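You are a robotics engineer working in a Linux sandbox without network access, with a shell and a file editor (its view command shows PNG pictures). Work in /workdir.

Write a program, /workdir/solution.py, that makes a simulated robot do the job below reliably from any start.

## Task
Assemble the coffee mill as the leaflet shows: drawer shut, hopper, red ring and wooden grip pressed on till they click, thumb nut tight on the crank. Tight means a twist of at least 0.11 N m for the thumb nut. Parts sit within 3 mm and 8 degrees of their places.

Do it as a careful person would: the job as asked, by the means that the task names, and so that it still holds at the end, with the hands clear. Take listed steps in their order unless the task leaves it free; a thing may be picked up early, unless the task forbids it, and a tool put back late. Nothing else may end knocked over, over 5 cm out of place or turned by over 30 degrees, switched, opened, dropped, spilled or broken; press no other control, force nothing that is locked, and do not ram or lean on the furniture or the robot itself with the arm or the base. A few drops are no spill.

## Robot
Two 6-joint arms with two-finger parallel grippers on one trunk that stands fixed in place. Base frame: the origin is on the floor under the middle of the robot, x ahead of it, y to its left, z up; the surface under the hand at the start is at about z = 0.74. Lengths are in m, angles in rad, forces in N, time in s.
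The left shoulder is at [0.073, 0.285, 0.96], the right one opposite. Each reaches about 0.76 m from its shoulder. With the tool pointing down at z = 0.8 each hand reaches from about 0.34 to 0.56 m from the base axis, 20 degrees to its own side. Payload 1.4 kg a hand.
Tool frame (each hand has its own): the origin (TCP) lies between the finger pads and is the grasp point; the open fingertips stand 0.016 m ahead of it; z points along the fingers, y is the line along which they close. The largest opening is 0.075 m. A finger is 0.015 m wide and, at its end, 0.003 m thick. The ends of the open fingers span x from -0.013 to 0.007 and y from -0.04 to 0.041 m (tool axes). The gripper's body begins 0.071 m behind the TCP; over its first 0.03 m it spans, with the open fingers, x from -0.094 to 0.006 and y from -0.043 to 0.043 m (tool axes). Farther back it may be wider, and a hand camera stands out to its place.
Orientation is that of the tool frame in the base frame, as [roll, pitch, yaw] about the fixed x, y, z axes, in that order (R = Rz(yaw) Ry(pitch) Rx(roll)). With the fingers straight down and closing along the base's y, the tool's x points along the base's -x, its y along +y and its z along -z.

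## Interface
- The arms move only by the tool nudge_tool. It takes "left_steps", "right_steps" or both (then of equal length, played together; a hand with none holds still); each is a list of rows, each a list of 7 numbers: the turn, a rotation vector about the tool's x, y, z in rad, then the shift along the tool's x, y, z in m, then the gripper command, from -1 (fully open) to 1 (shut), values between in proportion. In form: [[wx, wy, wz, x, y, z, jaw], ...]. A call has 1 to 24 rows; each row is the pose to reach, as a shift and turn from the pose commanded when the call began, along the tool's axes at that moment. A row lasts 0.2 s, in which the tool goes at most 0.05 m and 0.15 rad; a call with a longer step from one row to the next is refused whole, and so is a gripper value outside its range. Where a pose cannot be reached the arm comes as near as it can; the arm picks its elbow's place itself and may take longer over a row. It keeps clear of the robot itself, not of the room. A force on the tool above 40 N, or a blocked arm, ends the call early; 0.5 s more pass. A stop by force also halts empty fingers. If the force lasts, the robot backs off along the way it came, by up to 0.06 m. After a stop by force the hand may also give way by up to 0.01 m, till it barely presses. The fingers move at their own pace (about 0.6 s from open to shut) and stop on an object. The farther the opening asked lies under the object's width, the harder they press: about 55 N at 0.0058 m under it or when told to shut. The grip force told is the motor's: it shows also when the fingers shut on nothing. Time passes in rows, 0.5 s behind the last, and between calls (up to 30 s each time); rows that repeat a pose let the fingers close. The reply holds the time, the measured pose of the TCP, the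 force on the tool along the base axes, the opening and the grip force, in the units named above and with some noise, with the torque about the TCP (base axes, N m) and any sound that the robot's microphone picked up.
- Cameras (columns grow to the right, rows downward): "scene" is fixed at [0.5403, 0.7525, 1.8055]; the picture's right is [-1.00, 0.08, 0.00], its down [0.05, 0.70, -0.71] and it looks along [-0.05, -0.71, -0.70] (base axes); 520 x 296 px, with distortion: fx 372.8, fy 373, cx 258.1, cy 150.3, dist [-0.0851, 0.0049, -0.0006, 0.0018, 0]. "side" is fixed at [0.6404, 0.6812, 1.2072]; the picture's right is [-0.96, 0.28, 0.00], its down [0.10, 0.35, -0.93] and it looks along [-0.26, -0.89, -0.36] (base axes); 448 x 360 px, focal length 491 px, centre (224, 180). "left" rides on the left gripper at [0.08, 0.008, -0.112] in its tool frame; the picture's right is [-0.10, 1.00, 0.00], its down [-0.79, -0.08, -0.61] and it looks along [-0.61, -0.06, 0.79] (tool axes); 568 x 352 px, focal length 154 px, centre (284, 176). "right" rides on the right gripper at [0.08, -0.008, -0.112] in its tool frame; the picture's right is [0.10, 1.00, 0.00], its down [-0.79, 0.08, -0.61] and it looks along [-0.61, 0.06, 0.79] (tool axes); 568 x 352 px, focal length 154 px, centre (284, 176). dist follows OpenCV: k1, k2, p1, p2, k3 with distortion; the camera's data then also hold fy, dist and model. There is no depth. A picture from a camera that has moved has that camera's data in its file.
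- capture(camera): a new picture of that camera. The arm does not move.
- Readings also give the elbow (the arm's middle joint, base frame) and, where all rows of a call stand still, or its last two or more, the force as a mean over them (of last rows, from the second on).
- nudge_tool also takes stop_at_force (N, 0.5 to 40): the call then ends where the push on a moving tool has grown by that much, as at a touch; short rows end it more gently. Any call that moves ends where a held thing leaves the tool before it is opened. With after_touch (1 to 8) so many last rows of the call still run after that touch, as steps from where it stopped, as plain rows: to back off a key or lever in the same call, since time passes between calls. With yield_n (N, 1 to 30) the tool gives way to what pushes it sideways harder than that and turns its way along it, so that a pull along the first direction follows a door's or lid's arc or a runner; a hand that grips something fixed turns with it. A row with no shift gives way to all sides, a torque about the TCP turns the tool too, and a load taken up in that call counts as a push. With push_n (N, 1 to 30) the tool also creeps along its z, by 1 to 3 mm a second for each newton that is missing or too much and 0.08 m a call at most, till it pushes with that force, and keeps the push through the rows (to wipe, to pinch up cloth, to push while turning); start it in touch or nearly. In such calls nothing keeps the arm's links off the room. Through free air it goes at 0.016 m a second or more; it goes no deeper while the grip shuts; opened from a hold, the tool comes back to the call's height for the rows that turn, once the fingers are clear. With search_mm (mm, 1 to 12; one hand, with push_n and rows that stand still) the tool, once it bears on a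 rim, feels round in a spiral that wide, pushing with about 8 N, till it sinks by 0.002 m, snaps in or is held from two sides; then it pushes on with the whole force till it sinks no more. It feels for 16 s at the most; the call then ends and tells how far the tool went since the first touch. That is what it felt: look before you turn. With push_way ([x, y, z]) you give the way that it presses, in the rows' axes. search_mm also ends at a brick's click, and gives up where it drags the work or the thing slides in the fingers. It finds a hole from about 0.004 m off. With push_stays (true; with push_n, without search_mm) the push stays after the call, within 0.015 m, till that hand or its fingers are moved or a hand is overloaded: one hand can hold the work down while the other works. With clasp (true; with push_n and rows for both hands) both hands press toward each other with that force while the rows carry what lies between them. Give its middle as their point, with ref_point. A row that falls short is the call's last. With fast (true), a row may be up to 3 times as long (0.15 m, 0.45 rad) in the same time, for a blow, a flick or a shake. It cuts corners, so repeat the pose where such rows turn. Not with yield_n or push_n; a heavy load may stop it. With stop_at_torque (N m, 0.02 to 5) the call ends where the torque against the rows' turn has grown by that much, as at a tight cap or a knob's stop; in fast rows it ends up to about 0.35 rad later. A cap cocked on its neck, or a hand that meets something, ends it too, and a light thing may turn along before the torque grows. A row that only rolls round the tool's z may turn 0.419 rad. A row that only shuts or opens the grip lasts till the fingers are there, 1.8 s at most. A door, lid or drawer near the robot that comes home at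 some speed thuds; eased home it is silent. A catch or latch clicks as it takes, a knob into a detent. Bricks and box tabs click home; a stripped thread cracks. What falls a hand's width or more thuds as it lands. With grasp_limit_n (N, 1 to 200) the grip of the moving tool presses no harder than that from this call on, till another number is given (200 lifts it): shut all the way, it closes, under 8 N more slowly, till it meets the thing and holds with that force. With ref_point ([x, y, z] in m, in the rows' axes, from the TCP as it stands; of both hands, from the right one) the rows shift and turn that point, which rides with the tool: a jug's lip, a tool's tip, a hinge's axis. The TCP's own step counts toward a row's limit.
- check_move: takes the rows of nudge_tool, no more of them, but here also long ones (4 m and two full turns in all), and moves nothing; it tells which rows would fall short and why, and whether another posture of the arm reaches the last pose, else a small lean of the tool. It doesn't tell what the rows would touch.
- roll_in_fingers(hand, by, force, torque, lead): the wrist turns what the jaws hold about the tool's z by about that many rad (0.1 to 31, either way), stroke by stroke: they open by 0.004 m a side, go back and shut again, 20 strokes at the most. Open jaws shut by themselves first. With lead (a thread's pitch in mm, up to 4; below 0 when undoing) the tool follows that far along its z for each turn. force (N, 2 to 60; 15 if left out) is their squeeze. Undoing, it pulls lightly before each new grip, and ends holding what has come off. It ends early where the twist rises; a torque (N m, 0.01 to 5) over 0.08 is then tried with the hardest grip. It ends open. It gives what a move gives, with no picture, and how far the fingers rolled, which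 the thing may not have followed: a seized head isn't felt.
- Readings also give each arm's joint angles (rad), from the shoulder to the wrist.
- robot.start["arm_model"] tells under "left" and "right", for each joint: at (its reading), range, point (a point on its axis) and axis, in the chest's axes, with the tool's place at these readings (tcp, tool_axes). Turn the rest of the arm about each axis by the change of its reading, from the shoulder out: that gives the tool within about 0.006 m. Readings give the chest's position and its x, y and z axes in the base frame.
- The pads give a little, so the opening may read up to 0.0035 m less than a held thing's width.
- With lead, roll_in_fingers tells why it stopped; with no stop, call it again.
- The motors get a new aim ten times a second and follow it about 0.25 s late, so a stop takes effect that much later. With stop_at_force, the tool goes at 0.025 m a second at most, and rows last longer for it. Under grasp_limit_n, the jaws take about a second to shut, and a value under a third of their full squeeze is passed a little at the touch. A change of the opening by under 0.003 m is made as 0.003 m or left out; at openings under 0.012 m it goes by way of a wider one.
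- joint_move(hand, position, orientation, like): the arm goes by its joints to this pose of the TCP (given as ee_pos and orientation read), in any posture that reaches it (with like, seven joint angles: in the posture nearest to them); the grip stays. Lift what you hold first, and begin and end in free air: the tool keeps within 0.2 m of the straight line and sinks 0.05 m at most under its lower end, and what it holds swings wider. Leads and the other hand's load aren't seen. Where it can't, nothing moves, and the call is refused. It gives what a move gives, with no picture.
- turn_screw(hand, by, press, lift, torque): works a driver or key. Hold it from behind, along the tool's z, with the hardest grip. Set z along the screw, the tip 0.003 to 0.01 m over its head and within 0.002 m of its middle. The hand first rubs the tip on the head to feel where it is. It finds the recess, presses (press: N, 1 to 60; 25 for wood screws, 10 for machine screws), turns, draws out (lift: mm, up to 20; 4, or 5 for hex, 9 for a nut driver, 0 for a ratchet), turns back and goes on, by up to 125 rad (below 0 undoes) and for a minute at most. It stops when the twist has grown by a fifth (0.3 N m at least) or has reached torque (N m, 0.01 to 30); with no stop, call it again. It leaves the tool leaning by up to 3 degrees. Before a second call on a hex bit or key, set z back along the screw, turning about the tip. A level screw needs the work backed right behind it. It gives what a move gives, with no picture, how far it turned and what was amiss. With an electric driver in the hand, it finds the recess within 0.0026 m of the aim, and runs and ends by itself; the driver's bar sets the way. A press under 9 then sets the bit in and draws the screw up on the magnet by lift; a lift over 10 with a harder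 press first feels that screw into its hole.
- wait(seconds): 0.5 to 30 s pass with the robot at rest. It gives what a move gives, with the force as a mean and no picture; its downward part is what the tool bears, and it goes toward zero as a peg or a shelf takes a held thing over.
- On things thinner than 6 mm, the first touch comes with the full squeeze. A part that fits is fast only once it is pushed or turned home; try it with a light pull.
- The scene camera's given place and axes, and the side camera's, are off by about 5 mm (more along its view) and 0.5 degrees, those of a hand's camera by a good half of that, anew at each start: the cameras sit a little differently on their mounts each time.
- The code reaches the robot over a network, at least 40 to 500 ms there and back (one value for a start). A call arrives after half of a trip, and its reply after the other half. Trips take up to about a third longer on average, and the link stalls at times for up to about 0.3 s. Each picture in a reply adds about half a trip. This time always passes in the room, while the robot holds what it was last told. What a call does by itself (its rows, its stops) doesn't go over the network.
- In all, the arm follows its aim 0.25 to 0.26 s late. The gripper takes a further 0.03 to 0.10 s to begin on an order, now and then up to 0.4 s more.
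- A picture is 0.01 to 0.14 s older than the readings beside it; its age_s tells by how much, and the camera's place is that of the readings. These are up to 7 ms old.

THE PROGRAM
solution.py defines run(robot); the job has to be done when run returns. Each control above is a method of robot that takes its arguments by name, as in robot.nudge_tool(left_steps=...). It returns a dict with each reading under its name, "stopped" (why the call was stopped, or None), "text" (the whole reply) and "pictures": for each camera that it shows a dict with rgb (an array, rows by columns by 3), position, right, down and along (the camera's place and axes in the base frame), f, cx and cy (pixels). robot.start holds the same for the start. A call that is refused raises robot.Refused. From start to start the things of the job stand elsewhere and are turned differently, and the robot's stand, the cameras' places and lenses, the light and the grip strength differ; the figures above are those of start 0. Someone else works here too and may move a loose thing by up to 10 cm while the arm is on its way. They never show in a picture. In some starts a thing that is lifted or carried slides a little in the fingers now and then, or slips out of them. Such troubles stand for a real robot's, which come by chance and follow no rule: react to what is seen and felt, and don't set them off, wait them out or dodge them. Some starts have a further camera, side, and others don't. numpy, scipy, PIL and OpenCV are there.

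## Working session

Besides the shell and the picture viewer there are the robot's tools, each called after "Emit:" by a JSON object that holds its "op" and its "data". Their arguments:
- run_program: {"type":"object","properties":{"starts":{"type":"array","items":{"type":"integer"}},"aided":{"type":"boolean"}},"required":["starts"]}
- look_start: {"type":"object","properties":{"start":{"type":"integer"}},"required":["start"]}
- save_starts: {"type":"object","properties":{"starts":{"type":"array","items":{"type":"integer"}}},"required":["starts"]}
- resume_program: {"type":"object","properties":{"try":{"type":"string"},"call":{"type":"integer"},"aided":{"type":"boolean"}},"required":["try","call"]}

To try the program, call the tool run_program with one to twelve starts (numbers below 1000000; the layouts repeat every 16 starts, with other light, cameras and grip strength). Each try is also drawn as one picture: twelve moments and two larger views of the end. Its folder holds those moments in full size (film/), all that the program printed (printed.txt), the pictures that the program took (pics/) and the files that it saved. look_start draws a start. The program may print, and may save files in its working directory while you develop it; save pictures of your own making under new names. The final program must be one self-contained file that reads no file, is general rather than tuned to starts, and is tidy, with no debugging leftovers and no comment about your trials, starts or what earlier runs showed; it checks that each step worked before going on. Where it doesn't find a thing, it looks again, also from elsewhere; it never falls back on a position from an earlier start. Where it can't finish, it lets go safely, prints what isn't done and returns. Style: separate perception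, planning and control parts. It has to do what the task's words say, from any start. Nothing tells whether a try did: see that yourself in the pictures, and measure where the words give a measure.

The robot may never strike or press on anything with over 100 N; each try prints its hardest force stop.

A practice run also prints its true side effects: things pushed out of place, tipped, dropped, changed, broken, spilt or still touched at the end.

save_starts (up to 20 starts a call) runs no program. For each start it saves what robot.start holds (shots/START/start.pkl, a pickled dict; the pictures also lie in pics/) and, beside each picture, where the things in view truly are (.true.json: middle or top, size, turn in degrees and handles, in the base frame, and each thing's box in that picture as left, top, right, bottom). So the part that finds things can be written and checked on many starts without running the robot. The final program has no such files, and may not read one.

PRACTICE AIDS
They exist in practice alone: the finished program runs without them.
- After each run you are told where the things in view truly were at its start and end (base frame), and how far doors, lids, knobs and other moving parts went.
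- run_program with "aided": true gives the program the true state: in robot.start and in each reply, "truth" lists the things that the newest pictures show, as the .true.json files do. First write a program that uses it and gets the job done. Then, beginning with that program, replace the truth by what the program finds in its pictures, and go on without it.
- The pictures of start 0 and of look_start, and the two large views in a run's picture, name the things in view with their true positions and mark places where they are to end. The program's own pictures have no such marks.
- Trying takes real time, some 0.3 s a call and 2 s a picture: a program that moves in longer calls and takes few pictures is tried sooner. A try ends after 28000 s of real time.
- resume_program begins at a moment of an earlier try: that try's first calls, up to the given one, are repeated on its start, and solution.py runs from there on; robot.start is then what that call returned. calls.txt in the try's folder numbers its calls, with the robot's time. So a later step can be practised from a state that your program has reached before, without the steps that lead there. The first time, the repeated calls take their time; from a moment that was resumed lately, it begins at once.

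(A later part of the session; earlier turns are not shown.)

View /workdir/runs/041_start53/film.png

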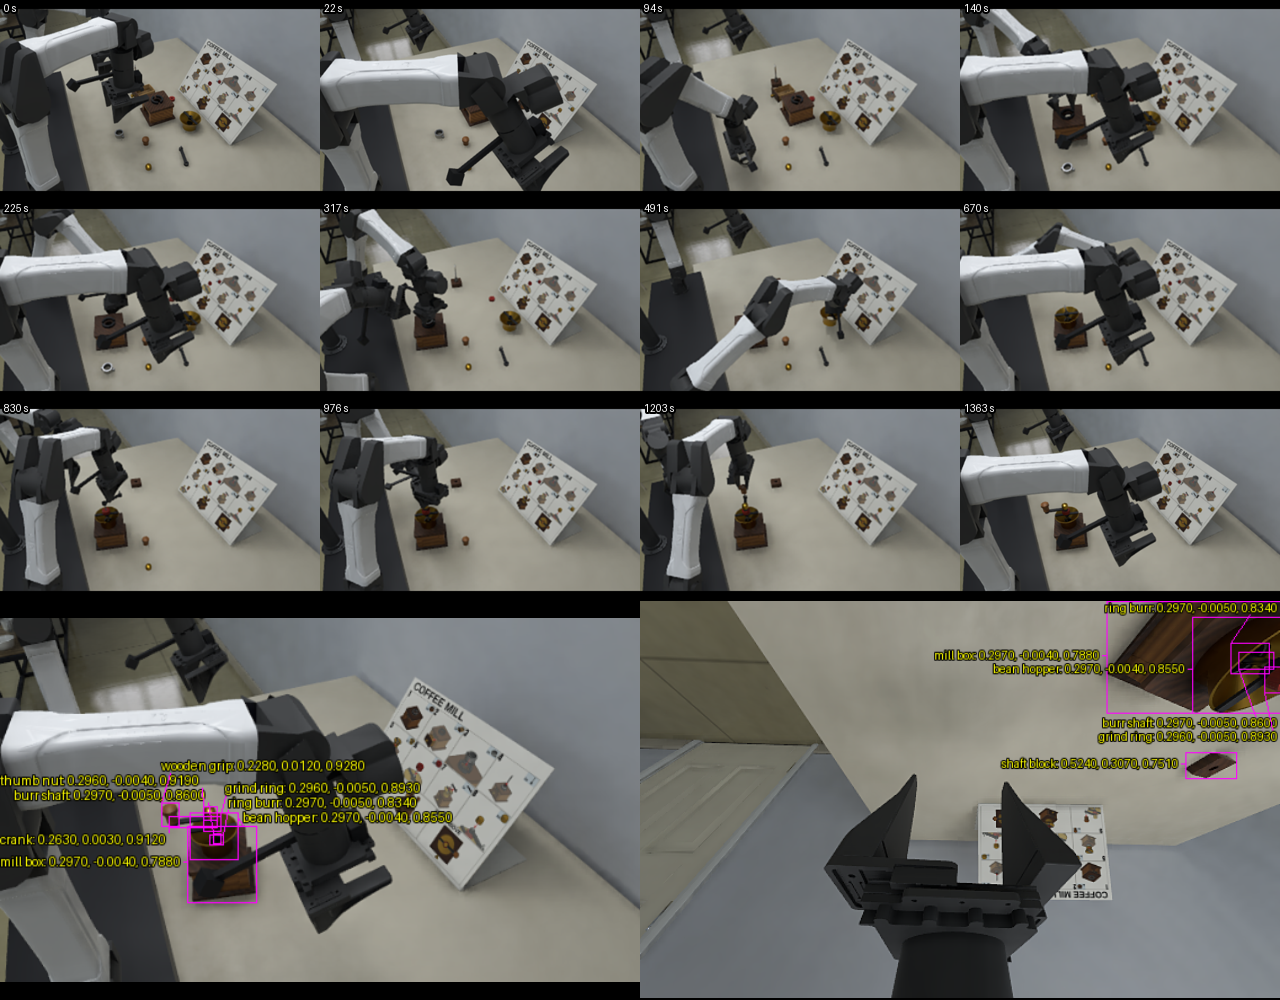

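```bash
cd /workdir && cat src/b_shapes.py | cut -c1-125 && cat src/f_control.py && sed -n 1,60p src/h_assembly.py
```

```text
# ======================================================================================
# Geometry: the things and the hands (origin in the middle of the foot, z up)
# ======================================================================================

CRANK_LENGTH = 70.1
SHAPES = {
    "box": Shape(
        block(63.7, 63.7, (0.5, 9.8), WALNUT, 2.3),
        block((-54, -33.2), 54, (9.8, 72), CHERRY, 0.5),
        block((33.2, 54), 54, (9.8, 72), CHERRY, 0.5),
        block(33.2, 54, (50.3, 72), CHERRY),
        block(33.2, (45, 54), (9.8, 50.3), CHERRY),
        block(58, 58, (72, 84.4), LID, 2.3),
        Lathe([(19.9, 84.4), (27.4, 84.4), (27.4, 95.9), (19.9, 95.9)], IRON, slot=11)),
    "drawer": Shape(
        block((-31.7, -28.3), (-32.8, 59.2), (0, 39.6), BEECH, 0.5),
        block((28.3, 31.7), (-32.8, 59.2), (0, 39.6), BEECH, 0.5),
        block(28.3, (55.5, 59.2), (0, 39.6), BEECH, 0.5),
        block(28.3, (-32.8, -29.4), (0, 39.6), BEECH, 0.5),
        block(28.3, (-29.4, 55.5), (0, 4.5), BEECH),
        block(38.3, (-41, -32.8), (0.3, 45.4), WALNUT, 1),
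        Lathe([(0, -59.8), (7.3, -59.8), (8.6, -57.5), (8.6, -52.4), (3.7, -48.9), (3.7, -41), (0, -41)],
              BRASS, (0, 0, 24.9), rot_x(-np.pi / 2))),
    "burr": Shape(
        Lathe([(13.6, 0.5), (18.8, 0.5), (18.8, 19.9), (13.6, 19.9)], STEEL),
        Lathe([(12.5, 0.5), (13.6, 0.5), (13.6, 19.9)], IRON),
        block((-25.6, -18), 3.9, (0.5, 9.6), STEEL),
        block((18, 25.6), 3.9, (0.5, 9.6), STEEL),
        shade=[drum(12.5, (0.5, 1), IRON)]),
    "shaft": Shape(
        drum(3.9, (0, 19.2), STEEL),
        Lathe([(0, 19.2), (12.2, 19.2), (4.9, 46.1), (0, 46.1)], IRON),
        drum(3.9, (46.1, 99.8), STEEL),
        block(2.6, 2.6, (99.8, 110.5), STEEL),
        Lathe([(0, 110.5), (2.2, 110.5), (2.2, 121.5), (1.5, 123.4), (0, 123.4)], STEEL)),
    "stand": Shape(block(27.3, 27.3, (0.5, 24.1), WALNUT, 2.3)),
    "hopper": Shape(
        Lathe([(0, 0.5), (30.7, 0.5), (29.6, 20.6), (45.8, 51.5), (42.6, 52.6), (14, 24), (0, 24)], BRASS),
        block(44.5, 4.6, (51.8, 56.2), IRON),
        drum(8.8, (48, 61.1), IRON)),
    "ring": Shape(Lathe([(4.3, 0.3), (14.9, 0.3), (14.9, 13), (4.3, 13)], RED)),
    "crank": Shape(
        drum(9, (0.3, 10), IRON),
        drum(7.8, (0.3, 10), IRON, (CRANK_LENGTH, 0, 0)),
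        block((0, CRANK_LENGTH), 5.6, (3.7, 8.6), IRON),
        drum(2.9, (10, 23.5), STEEL, (CRANK_LENGTH, 0, 0))),
    "nut": Shape(Lathe([(0, 0.3), (11.8, 0.3), (11.8, 11.6), (9.9, 16.5), (5, 18.6), (0, 19)], BRASS),
                 drum(3, (0.2, 1), IRON)),
    "grip": Shape(Lathe([(0, 0.3), (10.8, 0.3), (10.8, 15.7), (14.8, 24), (13.9, 31), (6, 36.3), (0, 36)], CHERRY)),
}
WEIGHT = {"box": 8.6, "drawer": 0.6, "burr": 0.8, "shaft": 0.7, "hopper": 1.5, "ring": 0.1, "crank": 0.5, "nut": 0.4,
          "grip": 0.1}
ROUND, TWO_ENDED = ("shaft", "ring", "nut", "grip"), ("burr", "hopper")
SHAFT_IN_STAND = shift([0, 0, 5 * MM])

# How parts come to rest when they fall over (degrees): the lean, the spins that look different,
# and the lean at which the part has to be let go to tip back to the rest before.
Rest = namedtuple("Rest", "lean spins tipping")
TOPPLED = {"shaft": [(95.6, [0], 0)], "hopper": [(73.5, [0, 45, 90, 135], 6)], "grip": [(80.5, [0], 12)],
           "ring": [(90, [0], 22)], "nut": [(90, [0], 22), (180, [0], 98)],
           "burr": [(90, [55, 90, 125], 22), (180, [0], 106)],
           "crank": [(90, [90, -90], 52), (170, [180], 76)]}
RESTS = {name: [Rest(*(np.multiply(angles, DEG) for angles in rest)) for rest in [(0, [0], 0), *TOPPLED.get(name, [])]]
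         for name in SHAPES}


def nearest_rest(name, lean):
    return min(RESTS[name], key=lambda rest: abs(rest.lean - lean))


def foot_height(name, R):
    """How high the origin is when the thing touches a plane with these axes."""
    return -(R[..., 2, :] @ SHAPES[name].corners.T).min(-1) * (lean_of(R) > 0.01)


def resting(name, lean=0.0, spin=0.0):
    """The pose in which a thing rests on a plane, with its middle over the origin."""
    R = rot_y(lean) @ rot_z(spin)
    return pose(R, (R @ SHAPES[name].middle) * [-1, -1, 0] + np.multiply.outer(foot_height(name, R), UP))


def settled(name, T):
    """The pose that a thing takes when it is let go on the table at T."""
    R = rot_exp(unit(np.cross(UP, T[:3, 2])) * (nearest_rest(name, lean_of(T)).lean - lean_of(T))) @ T[:3, :3]
    return pose(R, [*T[:2, 3], TABLE_Z + foot_height(name, R)])


# The leaflet leans back from its lower edge. Its pictures: to the right and up from the middle of that edge.
LEAFLET_SLOPE = rot_x(62 * DEG)
LEAFLET = Shape(Hull([(x, y, z) for x in (-215, 215) for y, z in ((-5, 0), (140, 272), (195, 0))], TABLE))
LEAFLET_PICTURES = [[(-153, 220), (-52, 219), (49, 206), (149, 209)], [(-150, 122), (-50, 111), (51, 120), (157, 104)],
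                    [(-176, 25), (-23, 38), (124, 49)]]

# Cross-sections of a finger: z, then x of its front and back, then y of its inside and outside.
FINGER_SECTIONS = [(16, 5.5, -3, 0.4, 3.1), (0, 5.9, -13.7, -0.4, 5.3), (-20, 7.4, -31.3, 0.8, 9.6),
                   (-42, 6.7, -48.8, 1.7, 19.8), (-58, 8.3, -76, 2.3, 24.3)]


def finger_shape(side):
    rims = [[(x, side * y, z) for x in (front, back) for y in ys] for z, front, back, *ys in FINGER_SECTIONS]
    return Shape(*[Hull(a + b, FINGER) for a, b in zip(rims, rims[1:])],
                 block((-93, 7), (side * 3, side * 24), (-70, -57), ROBOT))


FINGERS = {side: finger_shape(side) for side in (-1, 1)}
PALM = Shape(block((-96, 2), 46, (-94, -66), ROBOT), drum(33, (-200, -94), ROBOT, (-44, 0, 0)),
             block((-92, -70), 20, (-115, -94), ROBOT))
HAND_CAMERA = Shape(block((-15, 85), 14, (-134, -122), ROBOT), block((80, 109), 22, (-143, -114), ROBOT))
WRIST_MOTORS = Shape(block((-35, 108), 40, (-35, 90), ROBOT))
LIMB = Shape(drum(45, (-40, 295), ROBOT))
TRUNK = Shape(block((-100, 150), 430, (810, 900), ROBOT), drum(35, (900, 1500), ROBOT),
              drum(55, (900, 1010), ROBOT, (60, 300, 0)), drum(55, (900, 1010), ROBOT, (60, -300, 0)))


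def hand_shapes(tool, opening):
    """Both fingers, the palm and the camera, for one or many tool poses."""
    half = np.multiply.outer(opening, [0, 0.5, 0])
    return [(shape, tool @ shift(side * half)) for side, shape in FINGERS.items()] + [(PALM, tool), (HAND_CAMERA, tool)]



# ======================================================================================
# Control
# ======================================================================================

STIFFNESS = np.array([80.0, 80, 80, 10, 10, 10])
FRICTION_LAG = np.array([0.005, 0.015, 0.008, 0.009, 0.007, 0.006])
SHAKE = FRICTION_LAG * [1, 1, -1, -1, -1, 1]
ROW_SHIFT, ROW_TURN, ROWS_PER_CALL = 0.048, 0.145, 24
GENTLE_SQUEEZE, FULL_SQUEEZE = 15, 200


class Arm:
    """Drives one arm by joint vectors. The joints are springs with dry friction."""

    def __init__(self, robot, world, hand, arms):
        self.robot, self.world, self.hand, self.arms = robot, world, hand, arms
        self.aim = self.q
        self.droop = np.zeros(6)
        self.jaw, self.squeeze, self.load = -1.0, FULL_SQUEEZE, 0.0
        self.heard, self.heard_a_pop = "", False

    @property
    def q(self):
        return self.world.links[self.hand].q

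    @property
    def tool(self):
        return self.world.tool(self.hand)

    @property
    def opening(self):
        return self.world.opening[self.hand]

    def joints_for(self, T):
        return self.world.joints_for(self.hand, T)

    def rows_between(self, start, end, pace):
        step = difference(forward(self.hand, end), forward(self.hand, start))
        if norm(step[:3]) < pace * ROW_SHIFT and norm(step[3:]) < pace * ROW_TURN:
            return [end]
        return self.rows_between(start, (start + end) / 2, pace) + self.rows_between((start + end) / 2, end, pace)

    def play(self, aims, fast=False):
        """Commands these joint vectors, one to a row."""
        aims = [self.aim, *within_limits(np.array(aims), 0.06)]
        aims = [q for pair in zip(aims, aims[1:]) for q in self.rows_between(*pair, 3 if fast else 1)]
        for batch in batches(aims, ROWS_PER_CALL):
            steps = inv(forward(self.hand, self.aim)) @ forward(self.hand, batch)
            rows = np.c_[rot_log(steps[:, :3, :3]), steps[:, :3, 3], np.full(len(batch), self.jaw)].round(9)
            reply = self.robot.nudge_tool(**{self.hand + "_steps": rows.tolist()}, fast=fast,
                                          grasp_limit_n=self.squeeze)
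            self.world.take_readings(reply)
            self.heard += reply["text"]
            self.heard_a_pop |= "pop" in reply["text"]
            self.aim = batch[-1]
            if reply["stopped"]:
                for arm in self.arms.values():
                    arm.aim = arm.q
                raise Setback(reply["stopped"])
            if "out of reach" in reply["text"]:
                self.world.take_readings(self.robot.wait(seconds=1.5))
                self.aim = self.aims_for(self.q)
                raise NoWay("the %s arm fell short" % self.hand)

    def set_jaw(self, width, squeeze=FULL_SQUEEZE):
        self.jaw, self.squeeze = 1 - 2 * min(width / FULL_OPENING, 1), squeeze

    def open_to(self, width, squeeze=FULL_SQUEEZE):
        self.set_jaw(width, squeeze)
        self.play([self.aim] * 2)

    def strain(self, q, force):
        """How far the aims have to lie beyond the joints for the tool to push with this force."""
        work = forward(self.hand, q[..., None, :] + 1e-6 * np.eye(7, 6, -1))[..., :3, 3] @ force
        return (work[..., 1:] - work[..., :1]) * 1e6 / STIFFNESS

    def aims_for(self, q):
        return q + self.droop + self.strain(q, self.load * UP)

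    def follow(self, waypoints, step):
        ends = [self.q, *waypoints]
        self.play(self.aims_for(np.vstack([joint_line(self.hand, a, b, step) for a, b in zip(ends, ends[1:])]
                                          + ends[-1:])))

    def leading_aims(self, tools, force=0 * UP):
        """Aims that take the tool through these poses: each is ahead of its joint by the lag of friction."""
        q, leads = self.joints_for(np.array(tools)), [0]
        for step in np.diff(np.vstack([self.q, q]), axis=0):
            leads.append(np.clip(leads[-1] + 2 * step, -0.8 * FRICTION_LAG, 0.8 * FRICTION_LAG))
        return self.aims_for(q) + leads[1:] + self.strain(q, force)

    def slide(self, T, step=8 * MM, force=0 * UP):
        """Moves the tool along a straight line."""
        way = difference(T, self.tool)
        parts = np.linspace(0, 1, int(max(norm(way[:3]), 0.1 * norm(way[3:])) / step) + 2)[1:]
        self.play(self.leading_aims([twisted(self.tool, part * way) for part in parts], force))

    def push(self, q, force):
        """Builds up a force on what the tool touches with the joints at q."""
        self.play(np.linspace(self.aim, self.aims_for(q) + self.strain(q, force), 5)[1:])

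    def press_home(self):
        """Presses down, harder and harder, till it clicks; tells whether it did."""
        q, height = self.q, self.tool[2, 3]
        for force in range(4, 37, 4):
            if "snap" not in self.heard and self.tool[2, 3] > height - 9 * MM:
                self.push(q, -force * UP)
        self.push(q, -2 * UP)
        return "snap" in self.heard

    def bear(self, load):
        """Takes up a weight, or gives it over, without moving."""
        self.load = load
        self.push(self.q, 0 * UP)

    def settle(self, T, tolerance, tries=4):
        """Shakes the joints out of their friction till the tool rests at T; tells how far off it is."""
        q = self.joints_for(T)
        for _ in range(tries):
            if self.miss(T) < tolerance:
                break
            fading = np.r_[np.linspace(1.6, 0.5, 14) * (-1) ** np.arange(14), 0]
            self.play(self.aims_for(q) + fading[:, None] * SHAKE)
            self.droop = np.clip(self.droop + 0.6 * (q - self.q), -0.03, 0.03)
        return self.miss(T)

    def miss(self, T):
        return norm(difference(T, self.tool) * [1, 1, 0.7, 0.05, 0.05, 0.05])

# ======================================================================================
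# Assembly
# ======================================================================================

# Where a part ends on its base (mm), the turns (degrees) in which it fits, the heights above
# its seat (mm) at which it is brought into line, and whether it is pressed on till it clicks.
Seat = namedtuple("Seat", "base point turns stops clicks")
SEATS = {
    "burr": Seat("box", (0, 0, 84.4), ALONG_X, (17,), False),
    "shaft": Seat("box", (0, 0, 58), ALL_ROUND[::2], (54, 32), False),
    "hopper": Seat("box", (0, 0, 84.4), ALONG_X, (108, 60), True),
    "ring": Seat("shaft", (0, 0, 88), ALL_ROUND, (42,), True),
    "crank": Seat("shaft", (0, 0, 101.5), ALONG_X + ALONG_Y, (27,), False),
    "nut": Seat("shaft", (0, 0, 111.5), ALL_ROUND, (16.5,), False),
    "grip": Seat("crank", (CRANK_LENGTH, 0, 10.1), ALL_ROUND, (19,), True),
}
DRAWER_HOME, DRAWER_KNOB = np.array([0, -20.5, 9.8]) * MM, np.array([0, -65, 30]) * MM
THREAD_START, THREAD_PITCH, STROKE = 5.5 * MM, 0.8 * MM, 210 * DEG
TIGHT, RUNNING_TWIST, RUBBING_TWIST = 0.11, 0.13, 0.22
CRANK_AND_PIN, CRANK_AND_GRIP = 23.5 * MM, 46.5 * MM
DROOPS = np.array([0, 5, 10]) * DEG


def is_tight(twists):
    """Whether the wrist's readings have leapt by well over the twist asked, or lie that far over mere rubbing."""
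    leap = np.mean(twists[-2:]) - np.mean(twists[-5:-3])
    excess = np.array(twists[-10:]) - RUBBING_TWIST
    return leap > 1.5 * TIGHT or excess[-3:].mean() > 1.2 * TIGHT or excess.mean() > 0.45 * TIGHT


class Wrench:
    """Work on the shaft: one hand turns it by the nut from above, the other lies flat and holds the crank."""

    def __init__(self, handler, crank_disturbed):
        self.handler, self.world, self.planner = handler, handler.world, handler.planner
        if crank_disturbed:
            self.look_for_crank()
        hub = self.hub()
        pin_height = np.clip((self.crank_end(18 * MM) - hub)[2], 6 * MM, 12 * MM)
        for hand in HANDS[::-1]:
            self.backstop = self.planner.backstop(OTHER[hand], hub + pin_height * UP)
            if self.backstop is not None and self.planner.reaches_over(hand, hub + 55 * MM * UP):
                break
        else:
            raise NoWay("the nut's place is out of reach")
        self.arm, self.other = handler.arms[hand], handler.arms[OTHER[hand]]
        self.first = bearing(hand, hub) + STROKE / 2
        self.heading, self.height, self.has_crank = self.first, 0.0, False

    def hub(self):
        return apply(self.world.pose("shaft"), np.array(SEATS["crank"].point) * MM)

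    def axis(self, height):
        """The point of the shaft's axis that far above the nut's seat."""
        return apply(self.world.pose("shaft"), np.array(SEATS["nut"].point) * MM) + height * UP

    def crank_end(self, height):
        return apply(self.world.pose("crank"), [CRANK_LENGTH * MM, 0, height])

    def crank_is_at_hand(self):
```

```bash
cd /workdir && sed -n 60,504p src/h_assembly.py
```

```text
    def crank_is_at_hand(self):
        return norm((self.crank_end(0) - self.backstop[:3, 3])[:2]) < 45 * MM

    def tools(self, headings):
        return pose(tool_axes(headings, 0.0), self.axis(self.height + 19 * MM))

    def come_to(self, arm, opening, target, before, name="box"):
        """Brings a hand to a pose at a part of the mill, with a look from the pose before it."""
        self.handler.travel(arm, arm.joints_for(before), opening)
        arm.settle(before, 2 * MM, 1)
        on_part = inv(self.world.pose(name)) @ target
        self.handler.look(*HANDS)
        if self.handler.lookout.match("crank") < HARDLY_SEEN:
            raise Setback("the crank has turned away")
        target = self.world.pose(name) @ on_part
        arm.slide(target, 5 * MM)
        if arm.settle(target, MM, 1) > 6 * MM:
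            raise Setback("something is in the %s hand's way" % arm.hand)
        arm.settle(target, MM, 3)

    def block(self):
        """Lays the flat hand across the crank's way, or takes hold of the crank if it is there already."""
        if self.crank_is_at_hand():
            return self.take_crank()
        self.come_to(self.other, NEARLY_SHUT, self.backstop, raised(self.backstop, LIFT))

    def come_to_nut(self):
        self.heading = self.first
        self.come_to(self.arm, 44 * MM, self.tools(self.first), raised(self.tools(self.first), LIFT))

    def twist(self):
        """The clockwise twist (N m) that the turning wrist reads, with its own friction."""
        return self.world.readings[self.arm.hand + "_wrist_torque"][2]

    def turn_to(self, heading, force=0 * UP):
        arm, fast = self.arm, abs(heading - self.heading) > 3
        headings = np.linspace(self.heading, heading, int(abs(heading - self.heading) / (0.31 if fast else 0.1)) + 3)
        self.heading = heading
        arm.play([arm.aim, *arm.leading_aims(self.tools(headings[1:]), force)], fast)

    def regrip(self, tolerance=1.2 * MM):
        self.arm.set_jaw(36 * MM)
        self.turn_to(self.first)
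        self.arm.settle(self.tools(self.first), tolerance, 2)

    def stroke(self, squeeze, force=0 * UP):
        """A long turn with fingers that slip if the nut sticks; tells the twist at its end."""
        self.arm.set_jaw(0, squeeze)
        self.turn_to(self.first - STROKE, force)
        twist = self.twist()
        self.height = max(self.height - THREAD_PITCH * STROKE / (2 * np.pi), 0)
        self.regrip(2.5 * MM)
        return twist

    def pinch(self, thickness, squeeze, keep_clear=()):
        """Takes the crank's end between the flat fingers."""
        opening = min(thickness + 28 * MM, FULL_OPENING)
        target = self.planner.pinch(self.other.hand, self.crank_end(thickness / 2), opening, keep_clear)
        self.world.loosen("crank", spread(0, 0, 0, 2))
        self.come_to(self.other, opening, target, target @ BACK_OFF, "crank")
        self.other.set_jaw(0, squeeze)
        self.other.play([self.other.aim] * 8)
        if abs(self.other.opening - thickness) > 6 * MM:
            raise Setback("the fingers didn't get the crank's end")

    def take_crank(self):
        turning = raised(self.tools(self.first - np.linspace(0, STROKE, 10)), (self.crank_end(0) - self.hub())[2])
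        sweep = [piece for q in self.arm.joints_for(turning)
                 for piece in self.world.arm_shapes(self.arm.hand, q, 36 * MM)]
        self.pinch(CRANK_AND_PIN, 20, sweep)
        self.has_crank = True

    def catch_crank(self):
        """The turning nut drags the crank round to the flat hand, which then takes hold of it."""
        for _ in range(7):
            self.find_crank(DROOPS)
            if self.crank_is_at_hand():
                self.other.slide(self.other.tool @ BACK_OFF)
                return self.take_crank()
            self.stroke(8)
        raise Setback("the crank doesn't come round to the hand")

    def run_down(self):
        """Screws the nut down till it has lifted the drooping crank nearly level."""
        self.other.push(self.other.q, -UP)
        for _ in range(12):
            nearly_level = self.other.tool[2, 3] > self.hub()[2] + CRANK_AND_PIN / 2 - 6.3 * MM
            if nearly_level or self.stroke(20) > RUBBING_TWIST:
                return

    def lean(self, force):
        """Bears down on the crank's end, toward the shaft's foot, so that the shaft doesn't prise the hopper off."""
        way = self.world.pose("shaft")[:3, 3] - self.other.tool[:3, 3]
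        self.other.push(self.other.q, force * way / -way[2])

    def tighten(self):
        """Short turns with the full grip. The square has play in the crank; leaning binds it and keeps it straight."""
        out = unit((self.other.tool[:3, 3] - self.hub()) * [1, 1, 0])
        counterforce, twists = 3 * np.cross(out, UP) - 4 * UP, [RUNNING_TWIST] * 5
        for _ in range(6):
            self.arm.open_to(0)
            self.lean(9.5)
            while not is_tight(twists):
                step, needed = (2, 2) if max(twists[-2:]) > RUNNING_TWIST + 0.05 else (4, 15)
                if self.heading < self.first - STROKE + needed * DEG:
                    break
                self.turn_to(self.heading - step * DEG, counterforce)
                twists.append(self.twist())
                if self.other.opening < CRANK_AND_PIN / 3:
                    raise Setback("the crank has left the hand")
            self.arm.bear(0)
            self.lean(4)
            self.arm.open_to(44 * MM)
            if is_tight(twists):
                return
            self.regrip()
        raise Setback("the nut doesn't get tight")

    def let_go_of_crank(self):
        self.other.bear(0)
        self.other.open_to(self.other.opening + 26 * MM)
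        self.other.slide(self.other.tool @ BACK_OFF)

    def find_crank(self, droops=(0,)):
        """The crank's direction, wherever it has been turned to."""
        world, lookout, finder = self.world, self.handler.lookout, self.handler.lookout.finder
        world.forget("crank")
        world.loosen("box", spread(3, 0, 0, 2))
        try:
            views = self.handler.look(*HANDS)
        finally:
            world.put("crank", shift(self.hub()), np.ones(6), world.things["box"])
        places = [finder.best_turn("crank", views, np.arange(0, 360, 5) * DEG, droop=droop) for droop in droops]
        place = places[finder.outline_scores("crank", views, places).argmax()]
        world.put("crank", place, spread(0.5, 0.5, len(droops), 4), world.things["box"])
        lookout.matches = {"crank": 0, **world.follow(views)}
        if lookout.match("crank") < WELL_SEEN:
            raise Setback("the crank can't be made out")

    def look_for_crank(self):
        """Finds the crank from a fresh viewpoint."""
        handler = self.handler
        arm = self.planner.random.choice(handler.free_arms())
        handler.park(handler.arms[OTHER[arm.hand]])
        handler.travel(arm, self.planner.viewpoint(arm.hand, self.hub(), self.world.group("box"), 0.7), FULL_OPENING)
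        self.find_crank(DROOPS)

    def turn_crank(self, direction):
        """Turns shaft and crank clockwise by the nut, till the crank points that way."""
        def still_to_turn():
            turn = (yaw_of(self.world.pose("crank")) - direction() + 2.5 * DEG) % (2 * np.pi) - 2.5 * DEG
            return turn if turn > 2.5 * DEG else 0

        if not still_to_turn():
            return
        self.handler.park(self.other)
        self.come_to_nut()
        for _ in range(7):
            self.find_crank()
            if not (turn := still_to_turn()):
                return self.arm.slide(raised(self.arm.tool, LIFT))
            self.regrip()
            self.arm.set_jaw(0, 16)
            self.turn_to(self.first - min(turn if turn < 20 * DEG else turn - 6 * DEG, 170 * DEG))
            self.arm.open_to(44 * MM)
        raise Setback("the crank doesn't point the right way")


class Assembly:
    """The steps of the leaflet. Each checks its result, and can be begun again after a setback."""

    def __init__(self, handler):
        self.handler, self.world, self.planner = handler, handler.world, handler.planner
        self.site = self.wrench = None
        self.grip_clicked = False

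    def steps(self):
        """What is to be done, the part that it needs, and how."""
        fits = [("fit the " + name, name, functools.partial(self.fit, name))
                for name in ("burr", "shaft", "hopper", "ring", "crank")]
        return [("look over the table", None, self.handler.take_stock), ("stand the box ready", "box", self.stand_box),
                ("shut the drawer", "drawer", self.fit_drawer), *fits, ("tighten the nut", "nut", self.fit_nut),
                ("put the grip on", "grip", self.fit_grip), ("press the grip home", "box", self.press_grip),
                ("point the crank", "box", self.point_crank)]

    def stand_box(self):
        """Stands the box where both hands reach over it."""
        for _ in range(8):
            if (self.site is not None
                    and norm(difference(self.world.pose("box"), self.site) * [1, 1, 1, 0, 0, 0.1]) < 0.025):
                return
            plan, in_way = self.planner.site()
            if in_way and not self.world.holder("box"):
                name = self.handler.held.name if self.handler.held else in_way[0]
                self.handler.move(name, self.planner.stopover(name, None,
                                                              [(room, plan.goal) for room in rooms_against(name)]))
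            else:
                if self.handler.held and not self.world.holder("box"):
                    self.handler.put_away()
                self.handler.move("box", plan)
                self.site = plan.goal
        raise Setback("no room for the box")

    def offset(self, name, base, point):
        """Where a part is from a point of its base, along the base's axes."""
        return (inv(self.world.pose(base)) @ self.world.pose(name))[:3, 3] - point

    def fit_drawer(self):
        if "drawer" not in self.world.group("box"):
            self.stand_box()
            self.start_drawer()
        self.shut_drawer()

    def start_drawer(self):
        handler, world = self.handler, self.world

        def place(out, above=0.0):
            nose_down = rot_x(-0.015 if out > 85 * MM else 0)
            return world.pose("box") @ pose(nose_down, DRAWER_HOME + [0, -out, above])

        handler.fetch("drawer", (world.pose("box") @ DRAWER_MOUTH)[None], LIFT)
        arm = handler.held.arm
        handler.carry(place(114 * MM, 15 * MM))
        handler.align(lambda: place(109 * MM, 6 * MM), 3 * MM)
        handler.align(lambda: place(98.5 * MM, 5 * MM), MM)
        arm.slide(handler.tool_for(place(95.5 * MM, -MM)), 2 * MM)
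        force, swing = world.pose("box")[:3, 1] - UP, np.array([2 * MM, 0, 0, 0, 0.03, 0.01])
        for squeeze in (FULL_SQUEEZE, GENTLE_SQUEEZE):
            arm.set_jaw(0, squeeze)
            if handler.insert(place, 46 * MM, force, swing, (0, 59 * MM, 0)) < 55 * MM:
                break
        else:
            arm.open_to(0)
            arm.slide(handler.tool_for(place(112 * MM, 2 * MM)), 3 * MM)
            raise Setback("the drawer sticks")
        arm.bear(0)
        handler.release(world.pose("drawer"), spread(1.5, 3, 3, 2), "box")

    def shut_drawer(self):
        handler, world = self.handler, self.world
        hand, R = self.planner.poke(world.pose("box"), apply(world.pose("box"), DRAWER_HOME + DRAWER_KNOB))
        arm = handler.arms[hand]

        def at_knob(out, above=0.0):
            return pose(R, apply(world.pose("box"), DRAWER_HOME + DRAWER_KNOB + [0, -out, above]))

        handler.park(handler.arms[OTHER[hand]])
        arm.open_to(0)
        for force in (4, 7, 10):
            before = 14 * MM - self.offset("drawer", "box", DRAWER_HOME)[1]
            handler.travel(arm, arm.joints_for(at_knob(before, 45 * MM)))
            arm.slide(at_knob(before))
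            arm.settle(at_knob(before), 1.5 * MM)
            arm.slide(at_knob(8 * MM), 4 * MM)
            arm.slide(at_knob(0), MM)
            arm.push(arm.joints_for(at_knob(0)), force * world.pose("box")[:3, 1])
            pushed = world.pose("box") @ shift((inv(world.pose("box")) @ arm.tool)[1, 3] * np.eye(3)[1])
            arm.slide(at_knob(25 * MM, 5 * MM))
            arm.slide(at_knob(25 * MM, 50 * MM))
            world.loosen("box", spread(1.5, 0, 0, 1))
            world.put("drawer", pushed @ shift([0, -DRAWER_KNOB[1], DRAWER_HOME[2]]), spread(1.5, 0.5, 0.5, 0.5),
                      world.things["box"])
            handler.look(*HANDS)
            if self.offset("drawer", "box", DRAWER_HOME)[1] > -1.5 * MM:
                return
        raise Setback("the drawer isn't shut")

    def seat_poses(self, name):
        seat = SEATS[name]
        return pose(rot_z(np.array(seat.turns) * DEG), np.array(seat.point) * MM)

    def fit(self, name):
        if name not in self.world.group("box"):
            self.put_on(name)
        self.check_seated(name)

    def put_on(self, name):
        handler, world, seat = self.handler, self.world, SEATS[name]
        mill, stops = world.group("box"), np.array(seat.stops) * MM
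        if name == "burr":
            self.stand_box()
        choices = self.seat_poses(name)
        home = choices[handler.fetch(name, world.pose(seat.base) @ choices, stops[0] + 14 * MM, mill)]
        arm = handler.held.arm

        def place(height):
            T = world.pose(seat.base) @ raised(home, height)
            if name == "hopper" and height > 20 * MM:
                T[:2, 3] = apply(world.pose("shaft"), [0, 0, 0.12])[:2]
            return T

        handler.carry(place(stops[0] + 14 * MM))
        meeting = apply(place(stops[-1]), [0, 0, 30 * MM if name in ("hopper", "shaft") else 0])
        handler.watch(meeting, [name, *mill], [place(height) for height in (0, 0.05, 0.1)])
        if name not in ROUND and handler.lookout.mend_spin(name, handler.check_hold(OTHER[arm.hand]), 2):
            raise Setback("the %s is turned in the fingers" % name)
        for height in stops[:-1]:
            handler.align(functools.partial(place, height), 2 * MM, OTHER[arm.hand])
            arm.slide(handler.tool_for(place(stops[-1] + 2 * MM)), 5 * MM)
        handler.align(functools.partial(place, stops[-1]), 0.6 * MM, OTHER[arm.hand])
        if name == "grip" and handler.lookout.match("crank", 0) < WELL_SEEN:
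            raise Setback("the crank has turned away")
        arm.heard = ""
        swing = np.array([2.5 * MM, 2.5 * MM, 0, 0, 0, 0.18 if name == "crank" else 0.025])
        left = handler.insert(place, (1.5 if seat.clicks else 0.5) * MM, -1.5 * UP, swing)
        if name == "burr" and 2.5 * MM < left < 8 * MM:
            handler.let_sink()
            left = handler.insert(place, 0.5 * MM, -1.5 * UP, swing)
        if left > (5 if seat.clicks else 2.5) * MM or seat.clicks and name != "grip" and not arm.press_home():
            arm.slide(handler.tool_for(place(stops[0])), 4 * MM)
            raise Setback("the %s doesn't go home" % name)
        arm.bear(0)
        self.grip_clicked = name == "grip" and "snap" in arm.heard
        turned = difference(world.pose(name), place(0)) * [0, 0, 0, 0, 0, 1]
        sigma = spread(0.5, 0.7, 5 if name == "crank" else 0.7, 2)
        handler.release(twisted(place(0), turned), sigma, "crank" if name == "grip" else "box", 50 * MM)

    def check_seated(self, name):
        self.world.loosen("box", spread(0.5, 0, 0, 0.3))
        self.handler.look(*HANDS)
        if self.handler.lookout.matches.get(name, 1) < 0.3:
            self.handler.write_off(name)
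            raise Setback("the %s isn't on its seat" % name)

    def fit_nut(self):
        handler, world = self.handler, self.world
        self.wrench = wrench = Wrench(handler, self.wrench is not None)
        if "nut" in world.group("box"):
            handler.park(wrench.arm)
            wrench.height = np.clip((world.pose("nut")[:3, 3] - wrench.axis(0))[2], 0, THREAD_START)
            wrench.block()
            wrench.come_to_nut()
        else:
            self.start_nut()
        if not wrench.has_crank:
            wrench.catch_crank()
        wrench.run_down()
        wrench.tighten()
        wrench.let_go_of_crank()
        world.put("nut", shift(wrench.axis(0)), spread(0.4, 1.5, 0.5, 1), world.things["box"])
        wrench.find_crank()
        if self.offset("nut", "shaft", np.array(SEATS["nut"].point) * MM)[2] > 2.5 * MM:
            raise Setback("the nut isn't down")
        for arm in (wrench.arm, wrench.other):
            arm.slide(raised(arm.tool, LIFT))

    def start_nut(self):
        handler, world, wrench = self.handler, self.world, self.wrench
        handler.fetch("nut", world.pose("shaft") @ self.seat_poses("nut"), 28 * MM, world.group("box"),
                      [wrench.arm.hand])

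        def place(height):
            T = shift(wrench.axis(height))
            return T @ pose(rot_z(wrench.first + np.pi - yaw_of(handler.tool_for(T))))

        handler.park(wrench.arm)
        wrench.block()
        handler.carry(place(28 * MM))
        handler.align(functools.partial(place, SEATS["nut"].stops[0] * MM), 0.6 * MM, wrench.other.hand)
        swing = np.array([1.5 * MM, 1.5 * MM, 0, 0, 0, 0])
        if handler.insert(place, THREAD_START + 0.5 * MM, -UP, swing) > THREAD_START + 2.5 * MM:
            raise Setback("the nut doesn't go over the shaft's end")
        world.put("nut", world.pose("nut"), spread(0.3, 3, 0.3, 1), world.things["box"])
        handler.held, wrench.arm.load, wrench.height = None, 0.0, THREAD_START
        wrench.stroke(8, -1.5 * UP)
        wrench.stroke(8)

    def keep_track_of_crank(self):
        if self.handler.lookout.match("crank") < WELL_SEEN:
            self.wrench.look_for_crank()

    def fit_grip(self):
        self.keep_track_of_crank()
        if "grip" not in self.world.group("box"):
            self.world.loosen("crank", spread(0, 0, 0, 5))
            self.put_on("grip")
        self.world.loosen("crank", spread(0, 0, 0, 3))
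        self.check_seated("grip")

    def press_grip(self):
        """Squeezes the wooden grip and the crank's end together, so that nothing levers on the shaft."""
        wrench = self.wrench
        self.keep_track_of_crank()
        if not wrench.crank_is_at_hand():
            wrench.turn_crank(lambda: np.arctan2(*(wrench.backstop[:3, 3] - wrench.hub())[1::-1]))
        self.handler.park(wrench.arm)
        wrench.other.heard = ""
        try:
            wrench.pinch(CRANK_AND_GRIP, 40)
        finally:
            self.grip_clicked |= "snap" in wrench.other.heard
        if not self.grip_clicked:
            raise Setback("the grip hasn't clicked")
        wrench.let_go_of_crank()

    def point_crank(self):
        """The leaflet shows the crank along the box's x."""
        self.keep_track_of_crank()
        self.wrench.turn_crank(lambda: yaw_of(self.world.pose("box")))


ATTEMPTS = 12


def attempt(handler, task, part, step, troubles):
    """Tries one step till it has worked; tells whether it has."""
    for count in range(ATTEMPTS):
        try:
            if count:
                handler.recover()
            if part:
                handler.find_missing()
                if not handler.world.known >= {part, "box"}:
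                    raise Setback("not found: " + ", ".join(handler.world.missing()))
            step()
            return True
        except troubles as trouble:
            print("Setback in trying to %s: %s" % (task, trouble))
    return False


def let_go(handler, troubles):
    """Sets down what is held and takes the hands away."""
    for count in range(3):
        with contextlib.suppress(*troubles):
            if count or handler.held:
                handler.recover()
            if handler.held:
                handler.put_away()
            for arm in handler.arms.values():
                handler.park(arm)
            return


def run(robot):
    troubles = (Setback, robot.Refused)
    handler = Handler(robot)
    to_do = Assembly(handler).steps()
    while to_do and attempt(handler, *to_do[0], troubles):
        del to_do[0]
    let_go(handler, troubles)
    not_done = [task for task, _, _ in to_do]
    if any(arm.heard_a_pop for arm in handler.arms.values()):
        not_done.append("press home the part that was heard to pop off")
    print("Not done: " + ", ".join(not_done) if not_done else "The mill is assembled.")
```

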